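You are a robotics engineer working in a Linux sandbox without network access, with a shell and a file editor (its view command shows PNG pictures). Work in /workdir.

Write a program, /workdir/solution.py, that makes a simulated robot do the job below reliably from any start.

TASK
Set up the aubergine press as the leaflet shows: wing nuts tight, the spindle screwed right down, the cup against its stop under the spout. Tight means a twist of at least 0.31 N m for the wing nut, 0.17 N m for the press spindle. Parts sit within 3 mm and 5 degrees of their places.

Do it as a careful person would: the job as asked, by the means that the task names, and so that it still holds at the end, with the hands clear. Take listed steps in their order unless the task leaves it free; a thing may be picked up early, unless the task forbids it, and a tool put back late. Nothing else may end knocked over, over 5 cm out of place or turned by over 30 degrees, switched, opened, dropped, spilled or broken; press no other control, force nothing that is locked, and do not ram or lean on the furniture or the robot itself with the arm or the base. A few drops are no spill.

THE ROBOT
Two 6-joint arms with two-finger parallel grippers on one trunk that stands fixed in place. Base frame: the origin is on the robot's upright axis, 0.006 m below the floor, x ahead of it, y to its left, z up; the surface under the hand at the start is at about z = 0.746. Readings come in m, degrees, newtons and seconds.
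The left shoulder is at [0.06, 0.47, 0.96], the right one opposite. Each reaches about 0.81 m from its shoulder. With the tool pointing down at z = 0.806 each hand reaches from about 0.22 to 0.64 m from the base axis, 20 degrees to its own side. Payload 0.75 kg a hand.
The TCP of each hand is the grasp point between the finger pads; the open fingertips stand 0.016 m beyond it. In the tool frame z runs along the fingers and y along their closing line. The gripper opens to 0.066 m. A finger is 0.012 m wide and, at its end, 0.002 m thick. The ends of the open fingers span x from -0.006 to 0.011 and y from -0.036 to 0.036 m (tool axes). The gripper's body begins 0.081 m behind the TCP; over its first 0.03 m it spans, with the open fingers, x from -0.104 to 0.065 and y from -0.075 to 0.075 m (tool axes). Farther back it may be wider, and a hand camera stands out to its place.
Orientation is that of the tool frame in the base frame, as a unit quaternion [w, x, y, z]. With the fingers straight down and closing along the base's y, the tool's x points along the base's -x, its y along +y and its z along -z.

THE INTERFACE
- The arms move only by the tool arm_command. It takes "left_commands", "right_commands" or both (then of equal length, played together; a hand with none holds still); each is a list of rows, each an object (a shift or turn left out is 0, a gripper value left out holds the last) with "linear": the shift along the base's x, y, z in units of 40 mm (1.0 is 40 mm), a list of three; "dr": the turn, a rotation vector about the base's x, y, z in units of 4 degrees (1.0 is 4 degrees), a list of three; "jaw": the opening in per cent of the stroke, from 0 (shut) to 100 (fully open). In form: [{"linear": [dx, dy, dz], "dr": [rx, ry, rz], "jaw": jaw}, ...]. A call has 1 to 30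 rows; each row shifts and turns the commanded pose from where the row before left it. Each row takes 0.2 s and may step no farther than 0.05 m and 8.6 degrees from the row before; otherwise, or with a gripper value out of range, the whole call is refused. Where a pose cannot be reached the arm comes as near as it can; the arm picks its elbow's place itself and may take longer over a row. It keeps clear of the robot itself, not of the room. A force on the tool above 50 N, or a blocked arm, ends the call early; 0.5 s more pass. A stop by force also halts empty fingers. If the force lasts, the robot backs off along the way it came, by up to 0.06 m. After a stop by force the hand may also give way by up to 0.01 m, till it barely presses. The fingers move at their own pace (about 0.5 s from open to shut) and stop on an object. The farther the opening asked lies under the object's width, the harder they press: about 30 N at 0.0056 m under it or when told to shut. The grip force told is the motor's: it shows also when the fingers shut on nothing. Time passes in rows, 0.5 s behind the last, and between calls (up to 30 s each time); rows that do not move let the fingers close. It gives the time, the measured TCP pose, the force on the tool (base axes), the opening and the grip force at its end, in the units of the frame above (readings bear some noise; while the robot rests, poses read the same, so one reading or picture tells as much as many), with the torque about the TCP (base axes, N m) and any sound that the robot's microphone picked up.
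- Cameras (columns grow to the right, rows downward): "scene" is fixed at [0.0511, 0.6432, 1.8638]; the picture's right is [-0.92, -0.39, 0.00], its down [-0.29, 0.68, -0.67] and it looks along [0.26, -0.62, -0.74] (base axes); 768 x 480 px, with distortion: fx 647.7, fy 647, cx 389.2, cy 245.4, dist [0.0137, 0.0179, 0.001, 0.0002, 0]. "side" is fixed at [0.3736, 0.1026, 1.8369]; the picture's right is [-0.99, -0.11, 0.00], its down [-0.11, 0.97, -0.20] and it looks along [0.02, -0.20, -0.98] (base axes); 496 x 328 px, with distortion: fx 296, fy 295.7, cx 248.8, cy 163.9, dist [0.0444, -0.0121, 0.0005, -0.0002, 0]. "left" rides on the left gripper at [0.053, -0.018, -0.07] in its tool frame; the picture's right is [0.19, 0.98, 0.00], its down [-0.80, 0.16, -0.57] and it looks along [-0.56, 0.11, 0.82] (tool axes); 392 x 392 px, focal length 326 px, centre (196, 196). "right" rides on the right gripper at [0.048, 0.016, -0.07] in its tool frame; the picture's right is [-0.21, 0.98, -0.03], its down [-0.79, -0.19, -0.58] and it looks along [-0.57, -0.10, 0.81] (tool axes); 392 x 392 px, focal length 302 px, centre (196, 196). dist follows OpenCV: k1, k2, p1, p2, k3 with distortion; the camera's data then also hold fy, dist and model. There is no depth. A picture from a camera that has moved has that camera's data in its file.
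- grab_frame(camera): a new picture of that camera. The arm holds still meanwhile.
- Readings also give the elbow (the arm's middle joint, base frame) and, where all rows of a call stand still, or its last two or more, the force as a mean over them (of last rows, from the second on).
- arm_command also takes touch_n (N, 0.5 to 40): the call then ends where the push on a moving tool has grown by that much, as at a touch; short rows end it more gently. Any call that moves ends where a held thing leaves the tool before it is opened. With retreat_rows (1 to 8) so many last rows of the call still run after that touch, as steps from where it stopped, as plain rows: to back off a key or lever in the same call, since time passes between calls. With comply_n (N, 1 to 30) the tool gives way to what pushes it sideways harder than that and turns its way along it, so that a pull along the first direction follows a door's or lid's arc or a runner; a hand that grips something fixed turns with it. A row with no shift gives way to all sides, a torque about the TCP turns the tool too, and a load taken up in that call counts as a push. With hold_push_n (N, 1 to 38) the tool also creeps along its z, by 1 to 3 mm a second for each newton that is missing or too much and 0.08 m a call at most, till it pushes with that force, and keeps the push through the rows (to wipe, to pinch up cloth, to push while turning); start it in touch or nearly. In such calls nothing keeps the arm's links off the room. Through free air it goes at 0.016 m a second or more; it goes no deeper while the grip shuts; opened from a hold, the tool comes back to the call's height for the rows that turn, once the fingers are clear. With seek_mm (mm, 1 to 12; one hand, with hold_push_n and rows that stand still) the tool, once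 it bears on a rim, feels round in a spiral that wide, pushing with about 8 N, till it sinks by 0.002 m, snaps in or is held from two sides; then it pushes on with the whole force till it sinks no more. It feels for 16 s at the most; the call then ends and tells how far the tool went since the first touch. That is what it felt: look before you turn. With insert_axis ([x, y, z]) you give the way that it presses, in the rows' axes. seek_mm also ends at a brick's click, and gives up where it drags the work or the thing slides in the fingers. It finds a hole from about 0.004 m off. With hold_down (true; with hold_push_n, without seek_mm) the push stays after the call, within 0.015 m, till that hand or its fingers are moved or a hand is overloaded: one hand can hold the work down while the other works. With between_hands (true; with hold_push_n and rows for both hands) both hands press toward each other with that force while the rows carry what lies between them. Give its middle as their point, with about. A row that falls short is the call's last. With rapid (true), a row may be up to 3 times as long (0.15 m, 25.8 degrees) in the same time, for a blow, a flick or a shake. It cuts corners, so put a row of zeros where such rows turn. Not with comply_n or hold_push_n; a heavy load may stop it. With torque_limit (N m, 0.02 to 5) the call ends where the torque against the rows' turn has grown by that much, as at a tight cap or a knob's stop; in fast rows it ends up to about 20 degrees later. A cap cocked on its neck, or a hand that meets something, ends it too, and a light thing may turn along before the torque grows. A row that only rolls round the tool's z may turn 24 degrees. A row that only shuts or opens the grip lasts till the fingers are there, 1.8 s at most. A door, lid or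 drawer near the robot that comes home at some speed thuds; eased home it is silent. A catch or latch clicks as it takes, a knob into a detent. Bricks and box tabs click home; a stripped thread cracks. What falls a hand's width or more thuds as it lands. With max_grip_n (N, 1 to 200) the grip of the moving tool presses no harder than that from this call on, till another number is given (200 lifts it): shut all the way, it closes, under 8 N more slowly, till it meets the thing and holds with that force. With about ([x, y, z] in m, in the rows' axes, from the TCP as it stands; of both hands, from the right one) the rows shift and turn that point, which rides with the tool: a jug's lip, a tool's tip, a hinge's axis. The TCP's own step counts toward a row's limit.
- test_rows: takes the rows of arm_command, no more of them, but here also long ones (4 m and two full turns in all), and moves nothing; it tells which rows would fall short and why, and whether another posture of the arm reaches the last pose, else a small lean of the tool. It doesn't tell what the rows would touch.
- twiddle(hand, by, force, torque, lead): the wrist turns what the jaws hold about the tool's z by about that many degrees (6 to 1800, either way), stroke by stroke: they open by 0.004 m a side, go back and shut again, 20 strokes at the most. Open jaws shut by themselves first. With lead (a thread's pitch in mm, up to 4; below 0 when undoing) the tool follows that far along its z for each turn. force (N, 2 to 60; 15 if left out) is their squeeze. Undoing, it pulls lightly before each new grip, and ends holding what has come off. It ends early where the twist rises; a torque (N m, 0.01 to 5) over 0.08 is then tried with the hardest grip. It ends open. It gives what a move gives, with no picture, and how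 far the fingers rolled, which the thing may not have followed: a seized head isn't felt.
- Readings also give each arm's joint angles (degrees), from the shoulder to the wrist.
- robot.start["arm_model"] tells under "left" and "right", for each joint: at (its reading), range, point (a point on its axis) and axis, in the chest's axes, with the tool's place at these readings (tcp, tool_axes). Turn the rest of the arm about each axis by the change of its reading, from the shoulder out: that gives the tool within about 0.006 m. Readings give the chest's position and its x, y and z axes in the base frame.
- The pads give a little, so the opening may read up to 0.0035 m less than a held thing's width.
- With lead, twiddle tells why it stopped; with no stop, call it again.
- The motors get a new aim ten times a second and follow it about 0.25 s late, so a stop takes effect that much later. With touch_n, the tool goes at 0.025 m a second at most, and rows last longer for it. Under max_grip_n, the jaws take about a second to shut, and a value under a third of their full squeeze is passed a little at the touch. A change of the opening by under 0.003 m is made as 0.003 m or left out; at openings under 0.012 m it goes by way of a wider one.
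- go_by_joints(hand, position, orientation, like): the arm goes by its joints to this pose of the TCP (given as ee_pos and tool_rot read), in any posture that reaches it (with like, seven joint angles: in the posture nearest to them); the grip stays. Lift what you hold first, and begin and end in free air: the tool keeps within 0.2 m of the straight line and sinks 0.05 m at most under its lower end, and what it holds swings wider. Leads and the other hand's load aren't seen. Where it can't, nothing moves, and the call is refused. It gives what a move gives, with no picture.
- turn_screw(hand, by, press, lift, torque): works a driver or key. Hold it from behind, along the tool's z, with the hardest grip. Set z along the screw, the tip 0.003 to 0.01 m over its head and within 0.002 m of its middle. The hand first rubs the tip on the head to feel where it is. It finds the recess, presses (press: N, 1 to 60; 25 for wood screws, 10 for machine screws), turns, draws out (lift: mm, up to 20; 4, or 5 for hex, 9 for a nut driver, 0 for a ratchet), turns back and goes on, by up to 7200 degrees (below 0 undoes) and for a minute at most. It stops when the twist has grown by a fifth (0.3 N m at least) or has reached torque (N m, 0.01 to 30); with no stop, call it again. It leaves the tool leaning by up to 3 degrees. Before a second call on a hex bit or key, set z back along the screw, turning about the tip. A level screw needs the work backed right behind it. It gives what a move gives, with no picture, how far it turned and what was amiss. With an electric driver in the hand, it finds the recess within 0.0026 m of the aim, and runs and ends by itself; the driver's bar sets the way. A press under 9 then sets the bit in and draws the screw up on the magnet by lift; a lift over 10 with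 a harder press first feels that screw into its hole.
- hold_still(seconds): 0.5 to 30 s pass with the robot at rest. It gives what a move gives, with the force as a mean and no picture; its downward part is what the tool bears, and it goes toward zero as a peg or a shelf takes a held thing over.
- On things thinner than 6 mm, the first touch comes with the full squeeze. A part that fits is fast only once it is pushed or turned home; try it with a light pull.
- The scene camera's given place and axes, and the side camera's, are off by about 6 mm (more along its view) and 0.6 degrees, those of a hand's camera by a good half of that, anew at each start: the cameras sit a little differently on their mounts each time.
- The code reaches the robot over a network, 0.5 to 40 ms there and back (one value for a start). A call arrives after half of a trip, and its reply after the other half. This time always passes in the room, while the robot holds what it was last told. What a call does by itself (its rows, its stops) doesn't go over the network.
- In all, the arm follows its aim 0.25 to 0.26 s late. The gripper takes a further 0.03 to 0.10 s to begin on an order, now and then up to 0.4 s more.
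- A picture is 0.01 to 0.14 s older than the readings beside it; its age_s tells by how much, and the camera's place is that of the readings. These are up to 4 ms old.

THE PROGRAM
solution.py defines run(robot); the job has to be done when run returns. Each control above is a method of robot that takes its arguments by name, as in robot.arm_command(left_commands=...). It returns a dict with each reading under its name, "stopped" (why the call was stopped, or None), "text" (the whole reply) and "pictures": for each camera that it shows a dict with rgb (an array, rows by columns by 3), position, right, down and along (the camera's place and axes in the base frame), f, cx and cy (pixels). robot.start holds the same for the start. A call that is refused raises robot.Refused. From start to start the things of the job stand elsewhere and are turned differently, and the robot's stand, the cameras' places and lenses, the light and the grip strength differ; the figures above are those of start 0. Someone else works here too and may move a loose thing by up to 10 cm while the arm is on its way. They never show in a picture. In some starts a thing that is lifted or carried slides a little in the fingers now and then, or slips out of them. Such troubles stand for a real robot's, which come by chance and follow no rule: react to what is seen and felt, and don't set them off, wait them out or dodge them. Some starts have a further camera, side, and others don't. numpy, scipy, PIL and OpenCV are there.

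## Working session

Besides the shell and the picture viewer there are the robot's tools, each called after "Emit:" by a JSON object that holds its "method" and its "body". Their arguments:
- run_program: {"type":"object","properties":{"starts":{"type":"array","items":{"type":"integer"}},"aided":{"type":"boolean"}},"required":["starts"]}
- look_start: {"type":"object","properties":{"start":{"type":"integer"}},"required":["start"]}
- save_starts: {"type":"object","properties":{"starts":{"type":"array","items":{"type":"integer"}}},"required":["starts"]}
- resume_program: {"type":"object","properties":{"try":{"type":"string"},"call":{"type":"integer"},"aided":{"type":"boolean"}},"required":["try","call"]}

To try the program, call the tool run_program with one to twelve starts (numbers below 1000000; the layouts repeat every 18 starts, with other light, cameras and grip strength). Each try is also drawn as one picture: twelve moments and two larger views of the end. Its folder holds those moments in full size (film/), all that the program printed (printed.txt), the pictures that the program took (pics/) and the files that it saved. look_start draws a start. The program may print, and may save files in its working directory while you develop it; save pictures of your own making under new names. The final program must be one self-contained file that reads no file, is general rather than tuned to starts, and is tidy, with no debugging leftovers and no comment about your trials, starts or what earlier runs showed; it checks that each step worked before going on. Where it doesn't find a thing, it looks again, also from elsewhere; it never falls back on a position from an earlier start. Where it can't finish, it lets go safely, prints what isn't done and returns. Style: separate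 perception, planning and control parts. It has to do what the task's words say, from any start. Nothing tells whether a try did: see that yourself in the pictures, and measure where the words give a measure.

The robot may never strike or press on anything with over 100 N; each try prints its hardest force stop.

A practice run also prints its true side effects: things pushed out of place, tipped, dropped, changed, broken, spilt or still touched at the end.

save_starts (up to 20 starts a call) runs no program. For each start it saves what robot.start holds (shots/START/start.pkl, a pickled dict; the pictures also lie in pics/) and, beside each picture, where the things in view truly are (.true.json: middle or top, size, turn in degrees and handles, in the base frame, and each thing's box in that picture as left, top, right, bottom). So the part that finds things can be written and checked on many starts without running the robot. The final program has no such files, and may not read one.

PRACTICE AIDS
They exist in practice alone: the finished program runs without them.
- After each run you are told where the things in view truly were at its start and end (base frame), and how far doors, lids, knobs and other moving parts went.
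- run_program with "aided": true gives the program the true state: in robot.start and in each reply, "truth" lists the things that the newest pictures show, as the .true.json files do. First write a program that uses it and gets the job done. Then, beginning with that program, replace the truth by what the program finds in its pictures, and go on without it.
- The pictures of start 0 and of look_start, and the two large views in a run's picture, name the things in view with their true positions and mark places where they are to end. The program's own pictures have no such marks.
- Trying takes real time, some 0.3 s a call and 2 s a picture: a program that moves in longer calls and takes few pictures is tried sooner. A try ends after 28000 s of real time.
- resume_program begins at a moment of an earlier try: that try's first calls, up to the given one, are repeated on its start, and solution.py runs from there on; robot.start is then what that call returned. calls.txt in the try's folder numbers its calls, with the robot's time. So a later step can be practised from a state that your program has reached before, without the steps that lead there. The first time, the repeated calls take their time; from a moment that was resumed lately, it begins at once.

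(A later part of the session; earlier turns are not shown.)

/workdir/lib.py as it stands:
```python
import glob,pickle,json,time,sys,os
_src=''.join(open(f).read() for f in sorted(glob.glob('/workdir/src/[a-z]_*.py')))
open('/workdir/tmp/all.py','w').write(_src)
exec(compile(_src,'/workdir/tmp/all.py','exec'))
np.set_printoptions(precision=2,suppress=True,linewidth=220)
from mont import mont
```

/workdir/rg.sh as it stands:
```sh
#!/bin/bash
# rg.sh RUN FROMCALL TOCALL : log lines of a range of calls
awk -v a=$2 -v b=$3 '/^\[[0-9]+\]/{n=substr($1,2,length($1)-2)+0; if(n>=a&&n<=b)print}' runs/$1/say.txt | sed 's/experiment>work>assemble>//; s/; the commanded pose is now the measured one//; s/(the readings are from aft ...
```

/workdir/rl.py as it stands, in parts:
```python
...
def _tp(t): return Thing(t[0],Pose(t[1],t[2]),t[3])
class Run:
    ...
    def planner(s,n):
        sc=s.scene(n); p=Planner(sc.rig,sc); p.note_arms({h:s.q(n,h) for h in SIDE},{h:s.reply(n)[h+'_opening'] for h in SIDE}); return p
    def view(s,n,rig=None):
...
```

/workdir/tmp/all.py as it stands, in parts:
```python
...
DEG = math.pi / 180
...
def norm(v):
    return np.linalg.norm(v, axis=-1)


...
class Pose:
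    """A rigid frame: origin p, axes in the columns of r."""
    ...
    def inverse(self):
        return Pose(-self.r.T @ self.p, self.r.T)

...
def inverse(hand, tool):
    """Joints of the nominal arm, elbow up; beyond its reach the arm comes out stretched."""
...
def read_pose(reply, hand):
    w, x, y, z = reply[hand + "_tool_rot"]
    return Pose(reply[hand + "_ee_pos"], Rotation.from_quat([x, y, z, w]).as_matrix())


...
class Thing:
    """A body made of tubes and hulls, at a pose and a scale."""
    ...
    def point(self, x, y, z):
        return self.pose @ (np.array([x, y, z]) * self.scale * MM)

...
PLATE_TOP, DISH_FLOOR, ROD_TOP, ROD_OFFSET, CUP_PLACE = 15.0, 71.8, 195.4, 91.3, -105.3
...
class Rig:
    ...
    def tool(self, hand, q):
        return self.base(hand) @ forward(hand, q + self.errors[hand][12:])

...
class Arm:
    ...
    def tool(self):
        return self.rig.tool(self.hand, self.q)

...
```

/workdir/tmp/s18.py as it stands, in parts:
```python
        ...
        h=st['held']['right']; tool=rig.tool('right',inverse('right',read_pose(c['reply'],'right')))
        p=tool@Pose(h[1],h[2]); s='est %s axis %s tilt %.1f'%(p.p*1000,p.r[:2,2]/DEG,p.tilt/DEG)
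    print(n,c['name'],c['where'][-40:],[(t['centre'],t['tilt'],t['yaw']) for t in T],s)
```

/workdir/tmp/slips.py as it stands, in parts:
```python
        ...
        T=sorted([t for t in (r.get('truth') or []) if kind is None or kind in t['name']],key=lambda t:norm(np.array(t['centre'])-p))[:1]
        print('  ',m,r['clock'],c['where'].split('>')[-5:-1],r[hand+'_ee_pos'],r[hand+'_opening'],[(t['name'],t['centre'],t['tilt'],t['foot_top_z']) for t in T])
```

```bash
cd /workdir && ./rg.sh 030_start48 985 1116 | grep -v "fit#" | cut -c1-200; echo; ./rg.sh 030_start45 425 460 | grep -v "fit#" | cut -c1-200
```

```text
[989] CRANK right lean 24 wing 151 from heading, 181 from radial 36 [0.552, -0.143, 0.923] yaw -145.0 tilt 0 z [0.913, 0.934]
[994] press 0 N: 7 r 19.6 z 13.6 yaw -145.0 twist -0.00 roll 0.01 [ 0. -0. -2.] [0. 0. 0. 0. 0. 0.]
[995] press 2 N: -2 r 19.1 z 13.4 yaw -145.0 twist 0.01 roll -0.01 [ 3. -3. -2.] [ 0.49 0.15 -0.3 0.32 -0.12 0.23]
[996] press 4 N: -3 r 16.5 z 13.1 yaw -145.0 twist 0.03 roll -0.06 [ 5. 17. 3.] [ 0.95 -0.06 -0.03 0.61 0.35 0.66]
[997] press 6 N: -4 r 18.1 z 14.9 yaw -145.0 twist 0.14 roll -0.30 [ 7. 23. -0.] [ 1.35 -1.19 0.1 1.17 0.31 0.87]
[998] press 8 N: -5 r 18.1 z 14.6 yaw -145.0 twist 0.08 roll -0.17 [11. -5. -3.] [ 2.12 0.04 -0.09 1.21 0.26 0.91]
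[999] press 10 N: -4 r 17.7 z 15.6 yaw -145.0 twist 0.11 roll -0.23 [13. -6. -2.] [ 2.57 -0.06 0.35 1.72 -0.06 0.92]
[1000] press 12 N: -5 r 17.4 z 15.7 yaw -145.0 twist 0.19 roll -0.42 [ 13. -15. 1.] [ 2.87 1.13 0.64 1.84 -0.32 2.04]
[1001] press 14 N: -6 r 17.6 z 15.6 yaw -145.0 twist 0.20 roll -0.43 [ 16. -16. -0.] [3.33 1.44 0.04 2.21 0.59 1.68]
[1002] press 16 N: -7 r 16.8 z 14.9 yaw -145.0 twist 0.22 roll -0.50 [19. 2. 7.] [3.79 1.37 0.05 2.53 0.44 2. ]
[1003] press 18 N: -7 r 18.4 z 16.8 yaw -145.0 twist 0.25 roll -0.52 [21. -7. -4.] [4.32 0.1 0.28 2.83 0.21 1.91]
[1004] press 20 N: -7 r 17.4 z 16.2 yaw -145.0 twist 0.25 roll -0.55 [ 22. -22. -2.] [ 5.11 1.21 0.46 2.77 -0.01 1.89]
[1005] press 22 N: -7 r 17.4 z 16.2 yaw -145.0 twist 0.31 roll -0.66 [24. -6. 2.] [5.27 1.43 0.16 3.36 0.54 2.59]
[1006] press 24 N: -8 r 17.4 z 16.3 yaw -146.0 twist 0.30 roll -0.65 [27. -1. 4.] [6.07 1.42 0.15 3.38 0.17 2.13]
[1007] press 26 N: -8 r 17.2 z 16.2 yaw -146.0 twist 0.33 roll -0.72 [ 29. -22. -2.] [6.52 1.44 0.1 3.78 0.29 2.26]
[1008] press 28 N: -9 r 17.2 z 16.4 yaw -146.0 twist 0.40 roll -0.88 [31. -7. 2.] [6.79 1.45 0.11 4.01 0.66 3.33]
[1009] press 30 N: -9 r 17.3 z 16.3 yaw -146.0 twist 0.43 roll -0.95 [ 33. -13. -2.] [7.22 1.37 0.23 4.36 0.5 3. ]
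[1010] press 32 N: -10 r 17.4 z 16.3 yaw -146.0 twist 0.45 roll -0.98 [ 32. -13. -1.] [ 7.39 1.48 -0.04 4.07 0.71 3.48]
[1011] STOPPED row 2 (right hand): the arm was blocked (hand on something outside) tighten>screw_nut>force_on>press_home>nudge
[1012] MISHAP the right arm was stopped: row 2 (right hand): the arm was blocked (hand on something outside)
[1020] CHECK second nut [ 0.56 0.67 -7.86] tilt 0.4 [0.552, -0.143, 0.923] yaw -146.0 tilt 0 z [0.913, 0.934]
[1020] STANCE right [24. 33.98] 34
[1023] STROKE 198 [ 547.81 -141.24 912.69] 34 [0.552, -0.143, 0.923] yaw -146.0 tilt 0 z [0.913, 0.934]
[1027] sweep 186 drag 1.0 [17.93 12.84] yaw -146.0 18
[1028] sweep 186 drag 1.9 [17.71 12.82] yaw -146.0 7
[1029] sweep 186 drag 3.4 [17.67 12.85] yaw -146.0 8
[1030] sweep 186 drag 4.9 [17.56 12.9 ] yaw -146.0 13
[1037] CRANK right lean 24 wing 150 from heading, 180 from radial 34 [0.552, -0.143, 0.923] yaw -146.0 tilt 0 z [0.913, 0.934]
[1044] press 0 N: 4 r 18.5 z 13.2 yaw -146.0 twist 0.03 roll -0.06 [ -1. -10. -4.] [ 0. 0.04 -0.05 -0. 0.01 0.01]
[1045] press 2 N: 0 r 17.8 z 13.9 yaw -146.0 twist 0.02 roll -0.03 [ 3. 11. 3.] [ 0.45 -0.04 0.18 0.21 -0. 0.67]
[1046] press 4 N: -1 r 17.5 z 14.3 yaw -146.0 twist 0.07 roll -0.15 [ 4. -14. -5.] [0.93 0.03 0.02 0.71 0.14 0.79]
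[1047] press 6 N: -1 r 18.7 z 11.3 yaw -146.0 twist 0.09 roll -0.18 [ 8. 10. 1.] [ 1.49 -0.06 -0.35 0.85 0.64 1.15]
[1048] press 8 N: -1 r 19.3 z 11.3 yaw -146.0 twist 0.11 roll -0.22 [ 9. 8. -4.] [ 1.88 -1.49 0.05 1.44 -0.02 1.29]
[1049] press 10 N: -2 r 17.3 z 14.4 yaw -147.0 twist 0.10 roll -0.22 [13. 19. -1.] [ 2.52 -1.2 -0.01 1.7 0.22 1.02]
[1050] press 12 N: -2 r 17.9 z 14.2 yaw -147.0 twist 0.17 roll -0.36 [15. 14. 5.] [ 2.85 -0.03 0.1 1.91 0.46 1.74]
[1051] press 14 N: -3 r 18.0 z 14.2 yaw -147.0 twist 0.20 roll -0.43 [17. 12. 3.] [3.5 0.02 0.05 2.21 0.18 1.71]
[1052] press 16 N: -4 r 17.8 z 15.3 yaw -147.0 twist 0.19 roll -0.40 [ 18. -13. -6.] [4.07 0.04 0.17 2.4 0.11 1.41]
[1053] press 18 N: -4 r 17.7 z 15.3 yaw -147.0 twist 0.24 roll -0.52 [ 20. -23. -2.] [4.38 1.35 0.13 2.55 0.16 2.46]
[1054] press 20 N: -3 r 16.9 z 14.0 yaw -147.0 twist 0.28 roll -0.64 [23. 6. 6.] [4.84 1.22 0.13 2.91 0.39 2.71]
[1055] press 22 N: -5 r 17.7 z 13.9 yaw -147.0 twist 0.28 roll -0.60 [25. -2. -4.] [ 5.3 0.09 -0.08 3.18 0.82 2.6 ]
[1056] press 24 N: -6 r 17.7 z 13.9 yaw -148.0 twist 0.31 roll -0.67 [27. -0. -2.] [ 5.81 -0. 0.05 3.42 0.26 2.91]
[1057] press 26 N: -5 r 17.3 z 14.0 yaw -148.0 twist 0.35 roll -0.77 [29. 17. 5.] [ 6.49 -0.03 0.1 3.85 0.31 2.2 ]
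[1058] press 28 N: -7 r 18.4 z 14.5 yaw -149.0 twist 0.45 roll -0.93 [ 31. -11. -8.] [ 6.83 -0.1 0.31 3.85 0.16 3.1 ]
[1059] STOPPED row 2 (right hand): the arm was blocked (hand on something outside) tighten>screw_nut>force_on>press_home>nudge
[1060] MISHAP the right arm was stopped: row 2 (right hand): the arm was blocked (hand on something outside)
[1068] CHECK second nut [ 0.34 0.74 -7.63] tilt 0.7 [0.552, -0.143, 0.923] yaw -149.0 tilt 0 z [0.913, 0.934]
[1068] STANCE right [24. 33.99] 34
[1071] STROKE 196 [ 547.91 -141.12 912.45] 32 [0.552, -0.143, 0.923] yaw -149.0 tilt 0 z [0.913, 0.934]
[1075] sweep 183 drag 1.0 [17.28 13.01] yaw -149.0 8
[1076] sweep 183 drag 1.5 [17.26 13.05] yaw -149.0 6
[1077] sweep 183 drag 3.0 [17.16 13.09] yaw -149.0 7
[1078] sweep 183 drag 4.5 [17.06 13.08] yaw -149.0 9
[1085] CRANK right lean 24 wing 147 from heading, 177 from radial 31 [0.552, -0.143, 0.923] yaw -149.0 tilt 0 z [0.913, 0.934]
[1091] press 0 N: 5 r 19.2 z 13.2 yaw -149.0 twist 0.01 roll -0.02 [ -1. -11. -5.] [ 0.01 -0.03 0.16 0.01 -0.29 -0.14]
[1092] press 2 N: 1 r 17.1 z 13.0 yaw -149.0 twist 0.06 roll -0.14 [ 3. 17. 3.] [ 0.41 -0.05 -0.03 0.49 0.13 0.18]
[1093] press 4 N: -1 r 19.0 z 12.4 yaw -149.0 twist 0.07 roll -0.14 [ 5. 16. -3.] [ 0.9 -1.34 -0.07 0.81 0.19 0.49]
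[1094] press 6 N: -1 r 18.8 z 14.8 yaw -149.0 twist 0.12 roll -0.24 [ 8. 12. -4.] [ 1.45 -1.22 0.06 0.96 -0.03 1.05]
[1095] press 8 N: -2 r 18.5 z 14.2 yaw -149.0 twist 0.10 roll -0.21 [10. 6. -1.] [ 2.18 -0.01 -0.11 1.02 0.26 0.98]
[1096] press 10 N: -3 r 18.5 z 14.1 yaw -149.0 twist 0.14 roll -0.29 [13. -8. -5.] [ 2.57 -0.04 0.08 1.63 0. 0.88]
[1097] press 12 N: -3 r 18.3 z 14.5 yaw -149.0 twist 0.21 roll -0.43 [14. 1. -1.] [ 2.81 -0.07 0.21 1.94 -0.09 2.15]
[1098] press 14 N: -4 r 18.1 z 14.3 yaw -149.0 twist 0.16 roll -0.33 [17. 6. 1.] [ 3.62 -0.01 -0.04 1.85 0.16 1.8 ]
[1099] press 16 N: -4 r 18.3 z 15.3 yaw -149.0 twist 0.22 roll -0.46 [17. 8. 1.] [ 3.99 0.05 0.11 2.57 -0.08 1.61]
[1100] press 18 N: -4 r 18.7 z 13.7 yaw -149.0 twist 0.27 roll -0.54 [ 21. -23. -4.] [ 4.29 1.23 0.02 2.72 -0.03 2.42]
[1101] press 20 N: -5 r 18.8 z 13.6 yaw -150.0 twist 0.35 roll -0.70 [22. -6. -5.] [ 4.8 -0.13 0.16 2.89 -0.21 2.93]
[1102] press 22 N: -5 r 18.8 z 13.6 yaw -150.0 twist 0.33 roll -0.66 [ 26. -12. -6.] [ 5.26 0.01 -0.1 3.26 -0.28 2.87]
[1103] press 24 N: -6 r 18.6 z 13.7 yaw -150.0 twist 0.38 roll -0.78 [26. -2. -4.] [ 5.76 -0.09 0.08 3.42 -0.1 3.19]
[1104] press 26 N: -6 r 18.7 z 13.7 yaw -150.0 twist 0.39 roll -0.79 [30. -9. -6.] [ 6.2 0.03 -0.15 3.86 0.08 3.02]
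[1105] press 28 N: -7 r 18.5 z 13.8 yaw -151.0 twist 0.45 roll -0.93 [29. 10. 1.] [ 6.73 -0.02 -0.11 3.91 0.03 3.57]
[1106] press 30 N: -8 r 18.6 z 13.9 yaw -151.0 twist 0.50 roll -1.03 [ 32. -17. -10.] [ 7.17 -0.1 0.07 4.4 -0.25 3.34]
[1107] press 32 N: -8 r 18.7 z 14.8 yaw -152.0 twist 0.52 roll -1.06 [ 34. -19. -9.] [ 7.24 -0.03 0.04 4.55 -0.28 3.26]
[1108] TWIST 0.49 True
[1111] TIGHT second nut [ 0.41 -0.22 -6.86] [0.552, -0.143, 0.923] yaw -152.0 tilt 0 z [0.913, 0.934]
[1116] CHECK second nut [ 0.25 0.42 -7.69] tilt 0.2 [0.552, -0.143, 0.923] yaw -152.0 tilt 0 z [0.913, 0.934]
[1116] ===== spindle clock 1750
[1116] LEG spindle right 0.50 lean 39 cant 0 ((0, 0, 87), 30)

[425] opening 16.3 for 17.3
[426] load 0.4 [0.427, 0.131, 0.786] yaw -135.0 tilt 0 z [0.775, 0.797]
[443] STOPPED row 2 (right hand): the force on the tool passed its limit at 50 N bring>insert>enter>lower>nudge
[446] left 2.2 [0.56, -0.038, 0.947] yaw -159.0 tilt 0 z [0.936, 0.958]
[448] engage -45 risen 0.2 [0.559, -0.038, 0.947] yaw 156.0 tilt 0 z [0.936, 0.958] 0.0153
[459] CHECK first nut [-0.84 -0.68 0.85] tilt 0.4 [0.559, -0.038, 0.947] yaw 156.0 tilt 0 z [0.936, 0.958]
[459] STANCE right [42. 40.77] 41
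```

```bash
cd /workdir && cat > tmp/held.py <<'E'
from rl import *
np.set_printoptions(precision=1,suppress=True,linewidth=250)
R=Run(sys.argv[1]); hand=sys.argv[2]
for n in range(int(sys.argv[3]),int(sys.argv[4])):
    c=R.calls[n]; st=c['state']; s=''
    if hand in st['held'] and hand+'_ee_pos' in c['reply']:
        rig=R.rig(n); h=st['held'][hand]; tool=rig.tool(hand,inverse(hand,read_pose(c['reply'],hand)))
        p=tool@Pose(h[1],h[2]); s='est %s axis %s'%(p.p*1000,p.r[:2,2]/DEG)
        T=sorted([t for t in (c['reply'].get('truth') or []) if h[0] in t['name']],key=lambda t:norm((t['centre']-p.p)[:2]))[:1]
        print(n,c['where'].replace('>persist><lambda>>travel>follow','')[-24:],[(t['centre'][:2],t['foot_top_z'][0],t['tilt'],t['yaw']) for t in T],s,c['reply'][hand+'_force'],c['reply'][hand+'_opening'])
P=_tp(st['things']['press']) if 0 else Thing('press',Pose(*st['things']['press'][1:3]),st['things']['press'][3]); print(P.point(0,ROD_OFFSET,PLATE_TOP)*1000,P.point(0,-ROD_OFFSET,ROD_TOP)*1000)
E
./py tmp/held.py 030_start50 left 301 352; ./py tmp/held.py 030_start50 left 371 409; grep -h "\] left " runs/0{29,30}*/say.txt | awk '{print $3}' | sort -n | awk '{printf("%s ",$1)}'
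```

```text
301 insert>measure>park>move [([0.559, 0.053], 0.943, 1, -79.0)] est [560.5  52.8 943.5] axis [0.1 0.1] [-8.6, 5.0, -7.0] 0.0177
302 insert>measure>park>move [([0.559, 0.053], 0.943, 1, -79.0)] est [560.5  52.2 943.5] axis [0.2 0.3] [-8.9, 4.9, -7.2] 0.0177
303 bring>insert>enter>slide [([0.56, 0.054], 0.934, 1, -79.0)] est [561.8  53.  934.8] axis [-0.1  0.2] [9.0, -6.1, -3.9] 0.0177
304 bring>insert>enter>relax [([0.56, 0.054], 0.933, 1, -79.0)] est [562.5  53.6 933.8] axis [-0.1  0.1] [9.9, -4.8, 2.0] 0.0177
305 nsert>enter>settle>nudge [([0.56, 0.054], 0.929, 0, -79.0)] est [561.1  53.4 930. ] axis [ 0.5 -0. ] [-14.5, 9.1, -4.8] 0.0177
306 insert>enter>lower>nudge [([0.561, 0.054], 0.928, 0, -79.0)] est [562.3  53.7 928.5] axis [ 0.4 -0.2] [-3.4, 3.4, 1.4] 0.0177
307 insert>enter>lower>nudge [([0.561, 0.054], 0.925, 1, -78.0)] est [561.6  53.3 925.8] axis [ 0.8 -0.1] [-11.0, 6.9, -2.2] 0.0177
308 insert>enter>lower>nudge [([0.562, 0.054], 0.925, 1, -78.0)] est [562.6  53.3 925.7] axis [ 0.7 -0.1] [2.9, -1.7, 6.1] 0.0177
309 insert>enter>lower>nudge [([0.562, 0.053], 0.916, 2, -78.0)] est [561.5  53.2 916.9] axis [ 1.7 -0.3] [-10.1, 8.1, -1.9] 0.0177
310 insert>enter>lower>nudge [([0.562, 0.053], 0.912, 2, -79.0)] est [562.1  52.3 913.1] axis [ 1.3 -0.6] [5.2, -2.2, 6.4] 0.0175
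311 insert>enter>lower>nudge [([0.562, 0.053], 0.911, 2, -79.0)] est [562.   52.7 911.9] axis [ 1.2 -0.8] [-7.1, 4.8, 0.0] 0.0175
312 insert>enter>lower>nudge [([0.562, 0.052], 0.909, 2, -79.0)] est [562.2  51.6 910.3] axis [ 1.2 -0.7] [4.3, -1.9, 5.3] 0.0175
313 bring>insert>enter>slide [([0.559, 0.054], 0.781, 0, -72.0)] est [568.7  42.4 773.4] axis [-1.7  1.9] [13.4, -11.4, 9.7] 0.0158
314 insert>enter>lower>nudge [([0.559, 0.054], 0.781, 0, -73.0)] est [567.   43.6 773.6] axis [-1.3  1.5] [6.5, -15.0, -4.1] 0.0158
315 insert>enter>lower>nudge [([0.559, 0.054], 0.781, 0, -73.0)] est [566.   44.6 773.5] axis [-0.7  1.1] [1.8, -10.2, -0.8] 0.0158
316 insert>enter>lower>nudge [([0.559, 0.054], 0.781, 0, -73.0)] est [565.9  45.  773.3] axis [-0.6  0.9] [-1.2, -6.8, 2.1] 0.0158
317 emble>bring>insert>relax [([0.559, 0.054], 0.781, 0, -73.0)] est [565.6  44.9 773.2] axis [-0.5  0.9] [-0.5, -2.1, -5.1] 0.0158
318 emble>bring>insert>slide [([0.559, 0.054], 0.801, 1, -73.0)] est [559.5  50.6 792.5] axis [ 2.4 -1.7] [9.3, -4.0, 3.0] 0.016
319 bring>insert>slide>relax [([0.559, 0.054], 0.801, 0, -73.0)] est [558.9  50.5 792.3] axis [ 2.5 -1.7] [-9.0, 4.0, -3.6] 0.016
320 >assemble>make_safe>jaws [([0.559, 0.054], 0.801, 1, -73.0)] est [559.5  50.9 792.4] axis [ 2.3 -1.8] [4.5, -2.8, -1.1] 0.016
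321 afe>put_back>insert>move [([0.559, 0.054], 0.801, 1, -72.0)] est [560.1  50.3 792.7] axis [ 1.8 -1.3] [-1.2, -1.2, -5.5] 0.016
322 t_back>insert>move>relax [([0.559, 0.054], 0.801, 1, -72.0)] est [560.2  50.3 792.7] axis [ 1.8 -1.3] [-4.7, -0.6, -8.2] 0.016
323 afe>put_back>insert>move [([0.559, 0.054], 0.801, 1, -71.0)] est [561.4  48.8 793.1] axis [ 1.3 -0.7] [-7.6, 2.8, -7.4] 0.016
324 t_back>insert>move>relax [([0.559, 0.054], 0.801, 1, -71.0)] est [561.7  49.1 793.1] axis [ 1.2 -0.8] [-7.3, 1.5, -8.3] 0.016
325 afe>put_back>insert>move [([0.559, 0.054], 0.801, 1, -70.0)] est [563.   47.8 793.4] axis [ 0.6 -0.2] [1.4, -3.6, -4.2] 0.0158
326 t_back>insert>move>relax [([0.559, 0.054], 0.801, 1, -70.0)] est [563.   47.8 793.4] axis [ 0.6 -0.2] [-4.9, 1.1, -6.6] 0.0158
327 afe>put_back>lower>nudge [([0.559, 0.054], 0.801, 1, -70.0)] est [563.4  47.1 793.4] axis [ 0.6 -0.1] [-8.3, 4.0, 2.0] 0.0158
328 afe>put_back>lower>nudge [([0.559, 0.054], 0.797, 1, -70.0)] est [563.5  47.5 788.9] axis [ 0.6 -0.2] [2.8, -2.6, 4.9] 0.0158
329 afe>put_back>lower>nudge [([0.559, 0.054], 0.796, 1, -70.0)] est [563.4  47.7 787.8] axis [ 0.6 -0.4] [2.9, -2.1, 5.6] 0.0158
330 afe>put_back>lower>nudge [([0.559, 0.054], 0.793, 0, -70.0)] est [563.   47.7 785.1] axis [ 0.8 -0.4] [-3.8, 2.3, 3.5] 0.0158
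331 afe>put_back>lower>nudge [([0.559, 0.054], 0.793, 0, -70.0)] est [563.2  48.2 784.3] axis [ 0.8 -0.5] [-11.0, 5.8, 3.0] 0.0158
332 afe>put_back>lower>nudge [([0.559, 0.054], 0.786, 0, -70.0)] est [562.2  48.5 777.5] axis [ 1.2 -0.7] [-13.9, 7.7, 2.2] 0.0158
333 afe>put_back>lower>nudge [([0.559, 0.054], 0.782, 0, -70.0)] est [562.   48.8 773.7] axis [ 1.3 -0.8] [-6.9, 4.0, 4.0] 0.0158
334 afe>put_back>lower>nudge [([0.559, 0.054], 0.782, 0, -70.0)] est [562.   48.8 773.7] axis [ 1.3 -0.8] [-6.7, 3.9, 4.0] 0.0158
335 afe>put_back>lower>nudge [([0.559, 0.054], 0.776, 0, -70.0)] est [561.4  49.6 767.6] axis [ 1.5 -1.1] [-4.6, 3.5, 4.4] 0.0158
336 afe>put_back>lower>nudge [([0.559, 0.054], 0.772, 0, -71.0)] est [561.9  50.  764. ] axis [ 1.4 -1.2] [-2.2, 1.4, 4.6] 0.0158
337 afe>put_back>lower>nudge [([0.559, 0.054], 0.77, 0, -71.0)] est [562.2  49.5 761.8] axis [ 1.4 -1.3] [1.3, -1.0, 5.0] 0.0158
338 afe>put_back>lower>nudge [([0.559, 0.054], 0.769, 0, -71.0)] est [561.8  50.1 760.9] axis [ 1.4 -1.4] [-2.3, 0.8, 4.1] 0.0158
339 afe>put_back>lower>nudge [([0.559, 0.054], 0.764, 0, -70.0)] est [561.3  50.7 756. ] axis [ 1.8 -1.7] [-9.3, 6.3, 4.1] 0.0158
340 afe>put_back>lower>nudge [([0.559, 0.054], 0.763, 0, -70.0)] est [561.1  51.3 754.2] axis [ 1.7 -1.8] [-0.6, 0.9, 3.8] 0.0158
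341 afe>put_back>lower>nudge [([0.559, 0.054], 0.761, 0, -70.0)] est [560.9  51.4 752.9] axis [ 1.8 -1.9] [-6.0, 3.0, 4.3] 0.0158
342 afe>put_back>lower>nudge [([0.559, 0.054], 0.76, 0, -70.0)] est [560.8  51.5 751.1] axis [ 1.9 -1.9] [-4.0, 2.8, 4.4] 0.0158
343 afe>put_back>lower>nudge [([0.559, 0.054], 0.757, 0, -70.0)] est [561.1  51.3 748.4] axis [ 1.7 -1.9] [-1.9, 1.8, 4.5] 0.0158
344 afe>put_back>lower>nudge [([0.559, 0.054], 0.754, 0, -71.0)] est [561.3  51.9 745.2] axis [ 1.8 -2.1] [1.4, -0.3, 4.8] 0.0158
345 afe>put_back>lower>nudge [([0.559, 0.054], 0.75, 0, -71.0)] est [561.5  51.4 741.8] axis [ 1.8 -2. ] [3.3, -1.4, 3.9] 0.0158
346 afe>put_back>lower>nudge [([0.559, 0.054], 0.748, 0, -70.0)] est [560.9  52.3 739.4] axis [ 2.  -2.3] [-11.7, 6.1, 2.9] 0.0158
347 afe>put_back>lower>nudge [([0.559, 0.054], 0.748, 0, -70.0)] est [560.8  52.4 739.4] axis [ 2.  -2.4] [-15.6, 8.1, 5.0] 0.0158
348 afe>put_back>lower>nudge [([0.559, 0.054], 0.748, 0, -70.0)] est [561.   52.7 739.4] axis [ 2.1 -2.5] [-14.0, 8.0, 7.6] 0.0158
[561.4  53.3 748.2] [ 548.9 -120.   919.8]
371 le>bring>take>grasp>jaws [([0.559, 0.054], 0.748, 0, -70.0)] est [561.9  55.3 740.6] axis [-0.2 -0.2] [-12.1, 14.6, 3.2] 0.0177
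372 e>bring>hoist>lift>slide [([0.559, 0.054], 0.752, 0, -76.0)] est [555.   59.2 745.1] axis [ 2.2 -1.7] [26.7, -23.0, -31.3] 0.0175
373 semble>bring>hoist>slide [([0.56, 0.053], 0.749, 0, -77.0)] est [561.   54.4 741.3] axis [-0.1 -0.2] [10.7, -11.3, -3.1] 0.0173
374 >assemble>make_safe>jaws [([0.56, 0.053], 0.749, 0, -77.0)] est [561.   54.4 741.3] axis [-0.1 -0.2] [10.8, -11.6, -1.9] 0.0173
375 afe>put_back>insert>move [([0.559, 0.054], 0.806, 1, -77.0)] est [562.7  54.  798.4] axis [-1.1  0.5] [6.3, -3.7, -12.4] 0.0173
376 fe>put_back>insert>relax [([0.559, 0.054], 0.806, 1, -77.0)] est [562.8  53.7 798.7] axis [-1.1  0.6] [-3.5, 5.0, -5.9] 0.0173
378 insert>measure>look>move [([0.559, 0.054], 0.806, 1, -77.0)] est [562.7  54.  799.2] axis [-1.1  0.5] [-2.4, 4.3, -6.6] 0.0173
379 insert>measure>look>move [([0.559, 0.054], 0.806, 1, -77.0)] est [562.7  54.  799.2] axis [-1.1  0.5] [-1.2, 4.1, -6.9] 0.0173
381 insert>measure>look>move [([0.559, 0.054], 0.806, 1, -78.0)] est [562.7  54.  799.3] axis [-1.1  0.5] [-2.0, 5.3, -4.8] 0.0173
383 insert>measure>park>move [([0.559, 0.054], 0.807, 1, -78.0)] est [563.   53.9 799.4] axis [-1.3  0.5] [-2.5, 4.0, -6.0] 0.0173
384 insert>measure>park>move [([0.559, 0.054], 0.807, 1, -78.0)] est [563.5  53.8 802.1] axis [-1.3  0. ] [-1.9, 4.1, -6.1] 0.0173
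385 _back>insert>enter>slide [([0.559, 0.054], 0.79, 0, -78.0)] est [563.   53.5 785.6] axis [-0.7  0. ] [-8.8, 7.4, 2.0] 0.0173
386 _back>insert>enter>relax [([0.559, 0.054], 0.79, 0, -78.0)] est [562.9  52.9 785.7] axis [-0.7  0.1] [6.4, -7.3, -3.6] 0.0173
387 nsert>enter>settle>nudge [([0.56, 0.053], 0.79, 0, -78.0)] est [564.2  52.  786.1] axis [-0.8  0.4] [-2.0, -0.1, 6.1] 0.0173
388 nsert>enter>settle>nudge [([0.56, 0.054], 0.782, 1, -78.0)] est [562.8  53.5 777.3] axis [-0.3  0. ] [-7.1, 7.1, 2.6] 0.0173
389 nsert>enter>settle>nudge [([0.56, 0.054], 0.782, 0, -78.0)] est [563.1  53.7 777.2] axis [-0.3 -0. ] [-4.8, 5.2, 4.5] 0.0173
390 nsert>enter>settle>nudge [([0.559, 0.054], 0.781, 0, -78.0)] est [561.3  54.6 777.1] axis [-0.1 -0.2] [-2.3, 5.2, -6.5] 0.0173
391 insert>enter>lower>nudge [([0.56, 0.053], 0.782, 0, -78.0)] est [563.4  53.3 777.8] axis [-0.5 -0. ] [-3.4, 0.9, 5.8] 0.0173
392 insert>enter>lower>nudge [([0.559, 0.054], 0.776, 0, -79.0)] est [561.4  54.6 771.9] axis [-0.  -0.6] [-11.2, 13.7, 1.4] 0.0173
393 insert>enter>lower>nudge [([0.559, 0.054], 0.773, 0, -78.0)] est [561.2  53.9 768.2] axis [ 0.2 -0.4] [-12.0, 12.8, 1.5] 0.0173
394 insert>enter>lower>nudge [([0.56, 0.054], 0.77, 0, -78.0)] est [561.8  54.6 765.6] axis [ 0.2 -0.5] [-12.2, 13.3, 1.5] 0.0173
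395 insert>enter>lower>nudge [([0.56, 0.054], 0.769, 0, -78.0)] est [561.7  54.3 764.9] axis [ 0.3 -0.4] [-4.3, 3.7, 4.2] 0.0173
396 insert>enter>lower>nudge [([0.56, 0.054], 0.763, 0, -78.0)] est [560.9  55.1 758.4] axis [ 0.5 -0.7] [-13.1, 14.2, 0.6] 0.0173
397 insert>enter>lower>nudge [([0.56, 0.054], 0.761, 0, -77.0)] est [561.6  53.8 756.9] axis [ 0.4 -0.2] [-5.7, 3.7, 5.7] 0.0173
398 insert>enter>lower>nudge [([0.56, 0.053], 0.761, 0, -77.0)] est [561.6  53.7 756.9] axis [ 0.4 -0.2] [-3.9, 2.0, 5.8] 0.0173
399 insert>enter>lower>nudge [([0.56, 0.054], 0.755, 0, -78.0)] est [560.5  55.7 750.8] axis [ 0.6 -0.9] [-9.5, 9.8, 3.3] 0.0173
400 _back>insert>enter>slide [([0.56, 0.054], 0.758, 0, -79.0)] est [562.4  53.6 753.9] axis [-0.5 -0.2] [14.5, -15.7, -5.0] 0.0173
401 insert>enter>lower>nudge [([0.559, 0.054], 0.757, 0, -79.0)] est [561.7  54.7 752.5] axis [-0.3 -0.6] [-12.1, 15.0, 1.5] 0.0173
402 insert>enter>lower>nudge [([0.56, 0.053], 0.756, 0, -79.0)] est [562.2  53.4 751.8] axis [-0.4 -0.3] [-7.3, 7.6, 3.9] 0.0173
403 insert>enter>lower>nudge [([0.559, 0.054], 0.75, 0, -79.0)] est [561.2  54.7 746.3] axis [-0.1 -0.7] [-8.1, 7.7, 3.6] 0.0173
404 insert>enter>lower>nudge [([0.559, 0.054], 0.749, 0, -79.0)] est [561.1  54.8 744.4] axis [ 0.  -0.7] [-8.8, 10.0, 3.6] 0.0173
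405 insert>enter>lower>nudge [([0.559, 0.054], 0.748, 0, -79.0)] est [561.5  54.3 743.5] axis [-0.  -0.5] [-13.5, 15.8, 5.0] 0.0173
406 insert>enter>lower>nudge [([0.56, 0.053], 0.748, 0, -79.0)] est [562.5  53.6 743.4] axis [-0.2 -0.3] [-9.5, 9.8, 7.6] 0.0173
[561.8  53.6 748.7] [ 548.9 -119.7  920.4]
-10.7 -10.3 -10.1 -10.0 -10.0 -9.4 -9.2 -8.9 -8.8 -8.8 -8.5 -8.2 -8.1 -8.1 -8.1 -8.0 -7.9 -7.7 -7.7 -7.6 -7.5 -7.5 -7.5 -7.2 -4.1 -3.5 -2.5 -2.2 -2.2 -2.1 -2.0 -2.0 -1.9 -1.8 -1.8 -1.4 -1.4 -1.4 -1.3 -1.3 -1.3 -1.3 -1.3 -1.2 -1.2 -1.2 -1.1 -1.0 -1.0 -1.0 -1.0 -0.9 -0.9 -0.9 -0.9 -0.9 -0.9 -0.8 -0.8 -0.8 -0.8 -0.8 -0.7 -0.7 -0.7 -0.7 -0.6 -0.6 -0.6 -0.6 -0.6 -0.6 -0.5 -0.5 -0.5 -0.5 -0.5 -0.5 -0.5 -0.5 -0.4 -0.4 -0.4 -0.4 -0.4 -0.4 -0.4 -0.4 -0.3 -0.3 -0.3 -0.2 -0.2 -0.2 -0.2 -0.2 -0.1 -0.1 -0.1 -0.1 -0.1 -0.0 -0.0 -0.0 -0.0 -0.0 -0.0 0.0 0.0 0.0 0.1 0.1 0.1 0.1 0.1 0.1 0.1 0.1 0.1 0.1 0.2 0.2 0.2 0.2 0.2 0.2 0.2 0.2 0.2 0.2 0.3 0.3 0.3 0.3 0.3 0.3 0.4 0.4 0.4 0.4 0.4 0.4 0.4 0.4 0.4 0.5 0.5 0.5 0.5 0.5 0.5 0.5 0.5 0.5 0.6 0.6 0.6 0.6 0.6 0.6 0.6 0.6 0.7 0.7 0.7 0.7 0.7 0.7 0.7 0.8 0.8 0.8 0.8 0.8 0.9 0.9 1.0 1.0 1.0 1.0 1.0 1.1 1.1 1.1 1.1 1.2 1.3 1.5 1.5 1.7 1.8 1.9 1.9 2.2 2.2 2.3 2.4 4.6 9.0 9.3 25.2 
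```

```bash
cd /workdir && ./rg.sh 030_start40 59 374 | grep -v "fit#" | cut -c1-200; grep -H "\] left [4-9]\.\|blocked at" runs/0{29,30}*/say.txt | cut -c1-160; ./rg.sh 030_start39 698 730 | cut -c1-160
```

```text
[59] press [577.75 -99.03 741.9 ] -9.0 0.991
[59] leaflet [ 863.7 -169.06 742.1 ] -2.4 1.011
[59] block [ 609.05 -423.02 741.04] 87.0 0.991
[59] basket [452.72 131.83 740.61] -0.0 0.991
[59] plunger [673.96 123.14 741.17] -0.0 0.991
[59] crossbar [ 417.27 -401.85 741.18] 99.4 0.991
[59] cup [720.52 222.84 740.76] 0.0 0.991
[59] first tube [ 607.38 -381.75 773.5 ] 0.0 0.991
[59] second tube [ 624.51 -334.97 773.29] -0.0 0.991
[59] spindle [ 605.94 -483.26 746.48] -4.8 0.991
[59] first nut [575.1 224.38 740.75] 86.1 0.991
[59] second nut [480.07 245.14 741.21] 79.7 0.991
[59] ===== basket clock 116
[59] LEG basket left 0.08 relay lean 20 cant 0 ((0, -47.4, 72), 0)
[71] opening 1.8 for 4.0
[72] load 1.4 [0.446, 0.127, 0.788] yaw -129.0 tilt 9 z [0.74, 0.837]
[96] left 1.1 [0.309, -0.065, 0.782] yaw -148.0 tilt 0 z [0.742, 0.822]
[101] LEG basket right 0.34 lean 30 cant 0 ((0, 47.4, 72), 0)
[116] LEG basket right 0.35 lean 30 cant 0 ((0, -47.4, 72), 0)
[128] opening 2.1 for 4.0
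[129] load 0.4 [0.32, -0.067, 0.792] yaw -148.0 tilt 13 z [0.737, 0.846]
[157] left 9.0 [0.576, -0.101, 0.857] yaw 102.0 tilt 3 z [0.813, 0.901]
[180] left 9.3 [0.58, -0.102, 0.857] yaw 98.0 tilt 4 z [0.813, 0.901]
[204] left 4.6 [0.579, -0.102, 0.856] yaw 101.0 tilt 2 z [0.814, 0.897]
[235] left 0.2 [0.577, -0.101, 0.855] yaw 102.0 tilt 1 z [0.814, 0.896]
[239] centred [-0.45 0.65 0.49] [0.579, -0.103, 0.855] yaw 101.0 tilt 1 z [0.814, 0.896]
[249] CHECK basket [ 1.55 -1.09 -0.26] tilt 0.8 [0.578, -0.103, 0.854] yaw 101.0 tilt 0 z [0.814, 0.895]
[249] ===== plunger clock 487
[249] LEG plunger left 0.69 relay lean 42 cant 0 ((0, 0, 37), 0)
[266] opening 29.0 for 29.7
[267] STOPPED row 8 (left hand): the held thing left the tool bring>hoist>lift>slide>persist><lambda>>travel>follow
[268] MISHAP the left arm was stopped: row 8 (left hand): the held thing left the tool
[283] LEG plunger left 0.64 relay lean 42 cant 0 ((0, 0, 37), 0)
[295] opening 29.2 for 29.7
[296] load 0.0 [0.67, 0.122, 0.791] yaw -111.0 tilt 1 z [0.767, 0.814]
[315] left 0.5 [0.309, -0.066, 0.765] yaw 169.0 tilt 0 z [0.742, 0.788]
[320] LEG plunger right 0.23 lean 35 cant 0 ((0, 0, 37), 0)
[336] opening 29.0 for 29.7
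[337] load 0.6 [0.31, -0.067, 0.794] yaw 169.0 tilt 0 z [0.771, 0.817]
[362] left 0.6 [0.579, -0.102, 0.889] yaw -171.0 tilt 0 z [0.866, 0.912]
[364] centred [-0.17 0.65 0.12] [0.577, -0.103, 0.891] yaw -171.0 tilt 1 z [0.867, 0.914]
[374] CHECK plunger [ 0.14 -0.37 -0.25] tilt 0.2 [0.576, -0.103, 0.889] yaw -171.0 tilt 0 z [0.866, 0.912]
[374] ===== first tube clock 716
[374] deal [2.53 2.55]
[374] LEG first tube right 2.35 lean 78 cant 0 ((0, 0, 140), 0)
runs/029_start25/say.txt:[435] blocked at the rim
runs/030_start40/say.txt:[157] left 9.0 [0.576, -0.101, 0.857] yaw 102.0 tilt 3 z [0.813, 0.901]
runs/030_start40/say.txt:[180] left 9.3 [0.58, -0.102, 0.857] yaw 98.0 tilt 4 z [0.813, 0.901]
runs/030_start40/say.txt:[204] left 4.6 [0.579, -0.102, 0.856] yaw 101.0 tilt 2 z [0.814, 0.897]
[698] fit#196 press [696, 698] q0.72 n56 d [0.63 0.42 0.57] [-0. 0. -0.04]
[698] fit#197 nut [696, 698] q0.72 n254 d [ 1.79 -0.3 -1.24] [ -0.53 0.59 -18.13]
[698] fit#198 nut [696, 698] q0.36 n252 d [ 1.86 -0.19 -1.51] [ 1.62 0.55 -11.75]
[698] fit#199 nut [696, 698] q0.72 n254 d [ 1.82 -0.32 -1.25] [-0.33 0.65 26.65]
[698] fit#200 nut [696, 698] q0.36 n267 d [ 0.97 1.24 -0.52] [0.21 1.94 9.82]
[698] CHECK first nut [ 0.08 -0.68 -8.79] tilt 0.5 [0.567, 0.01, 0.932] yaw -122.0 tilt 0 z [0.92, 0.943]
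[698] ===== second nut clock 1126
[698] LEG second nut left 0.51 relay lean 15 cant 0 ((0, 0, 8.5), 0)
[701] fit#201 nut [701] q0.78 n142 d [-0.65 -0.16 0.63] [-0. -0. 0.17]
[701] fit#202 nut [701] q0.36 n139 d [-0.02 0.15 -0.04] [ 0. -0. -3.08]
[701] fit#203 nut [701] q0.41 n136 d [-0.04 -0.08 -0.1 ] [-0. -0. 10.91]
[701] fit#204 nut [701] q0.33 n136 d [ 0.33 -0.01 0.12] [-0. 0. 0.53]
[703] fit#205 nut [701, 703] q0.78 n270 d [ 1.13 0.35 -1.21] [-0. 0. -0.32]
[703] fit#206 nut [701, 703] q0.35 n265 d [ 1.16 0.58 -0.89] [ 0. -0. -4.72]
[703] fit#207 nut [701, 703] q0.37 n275 d [ 1.15 0.59 -0.73] [-0. 0. 9.44]
[703] fit#208 nut [701, 703] q0.34 n281 d [ 1.21 0.5 -0.9 ] [-0. 0. 2.21]
[707] fit#209 nut [707] q0.20 n136 d [-2.17 -0.53 0.09] [-0. -0. -5.3]
[707] REACH failed [ 0.19 1.24 -28.74]
[718] fit#210 block [712, 714, 716, 717, 718] q0.83 n253 d [-0.15 -0.49 -0.03] [-0. 0. -0.36]
[718] fit#211 cup [712, 714, 716, 717, 718] q0.88 n699 d [ 0.82 0.03 -0.43] [ 0. -0. 0.]
[718] fit#212 spindle [712, 714, 716, 717, 718] q0.79 n92 d [-0.1 -0. 0.01] [ 0. -0. 0.38]
[718] fit#213 nut [712, 714, 716, 717, 718] q0.77 n613 d [-0.57 -3.57 -0.42] [-0. 0. 1.2]
[718] fit#214 nut [712, 714, 716, 717, 718] q0.33 n142 d [5.47 7.73 0.11] [-0. 0. 4.4]
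[718] fit#215 nut [712, 714, 716, 717, 718] q0.48 n122 d [-12.2 5.3 0.06] [ -0. 0. -19.69]
[718] fit#216 nut [712, 714, 716, 717, 718] q0.50 n65 d [-13.62 4.41 -0.14] [ 0. -0. 11.91]
[718] LEG second nut left 3.19 relay lean 34 cant 0 ((0, 0, 14.5), 98)
[721] fit#217 nut [721] q0.74 n131 d [0.12 0.42 0.35] [-0. 0. -0.8]
[721] fit#218 nut [721] q0.36 n134 d [ 0.17 -0.02 0.14] [ 0. -0. 2.92]
[721] fit#219 nut [721] q0.36 n137 d [ 0.22 -0.09 0.1 ] [ 0. -0. 2.72]
[721] fit#220 nut [721] q0.31 n130 d [ 1.76 1.35 -0.13] [-0. -0. -2.91]
[723] fit#221 nut [721, 723] q0.74 n260 d [-0.49 -0.12 -0.25] [-0. 0. 0.15]
[723] fit#222 nut [721, 723] q0.34 n266 d [-0.25 -0.43 -0.39] [ 0. -0. 3.89]
[723] fit#223 nut [721, 723] q0.38 n243 d [-0.58 -0.17 -0.1 ] [ 0. -0. -0.2]
[723] fit#224 nut [721, 723] q0.31 n238 d [-0.1 -0.14 -0.44] [ 0. 0. -1.83]
[727] fit#225 nut [727] q0.72 n132 d [-1.43 -0.07 0.59] [0. 0. 0.36]
[730] opening 44.5 for 45.8
```

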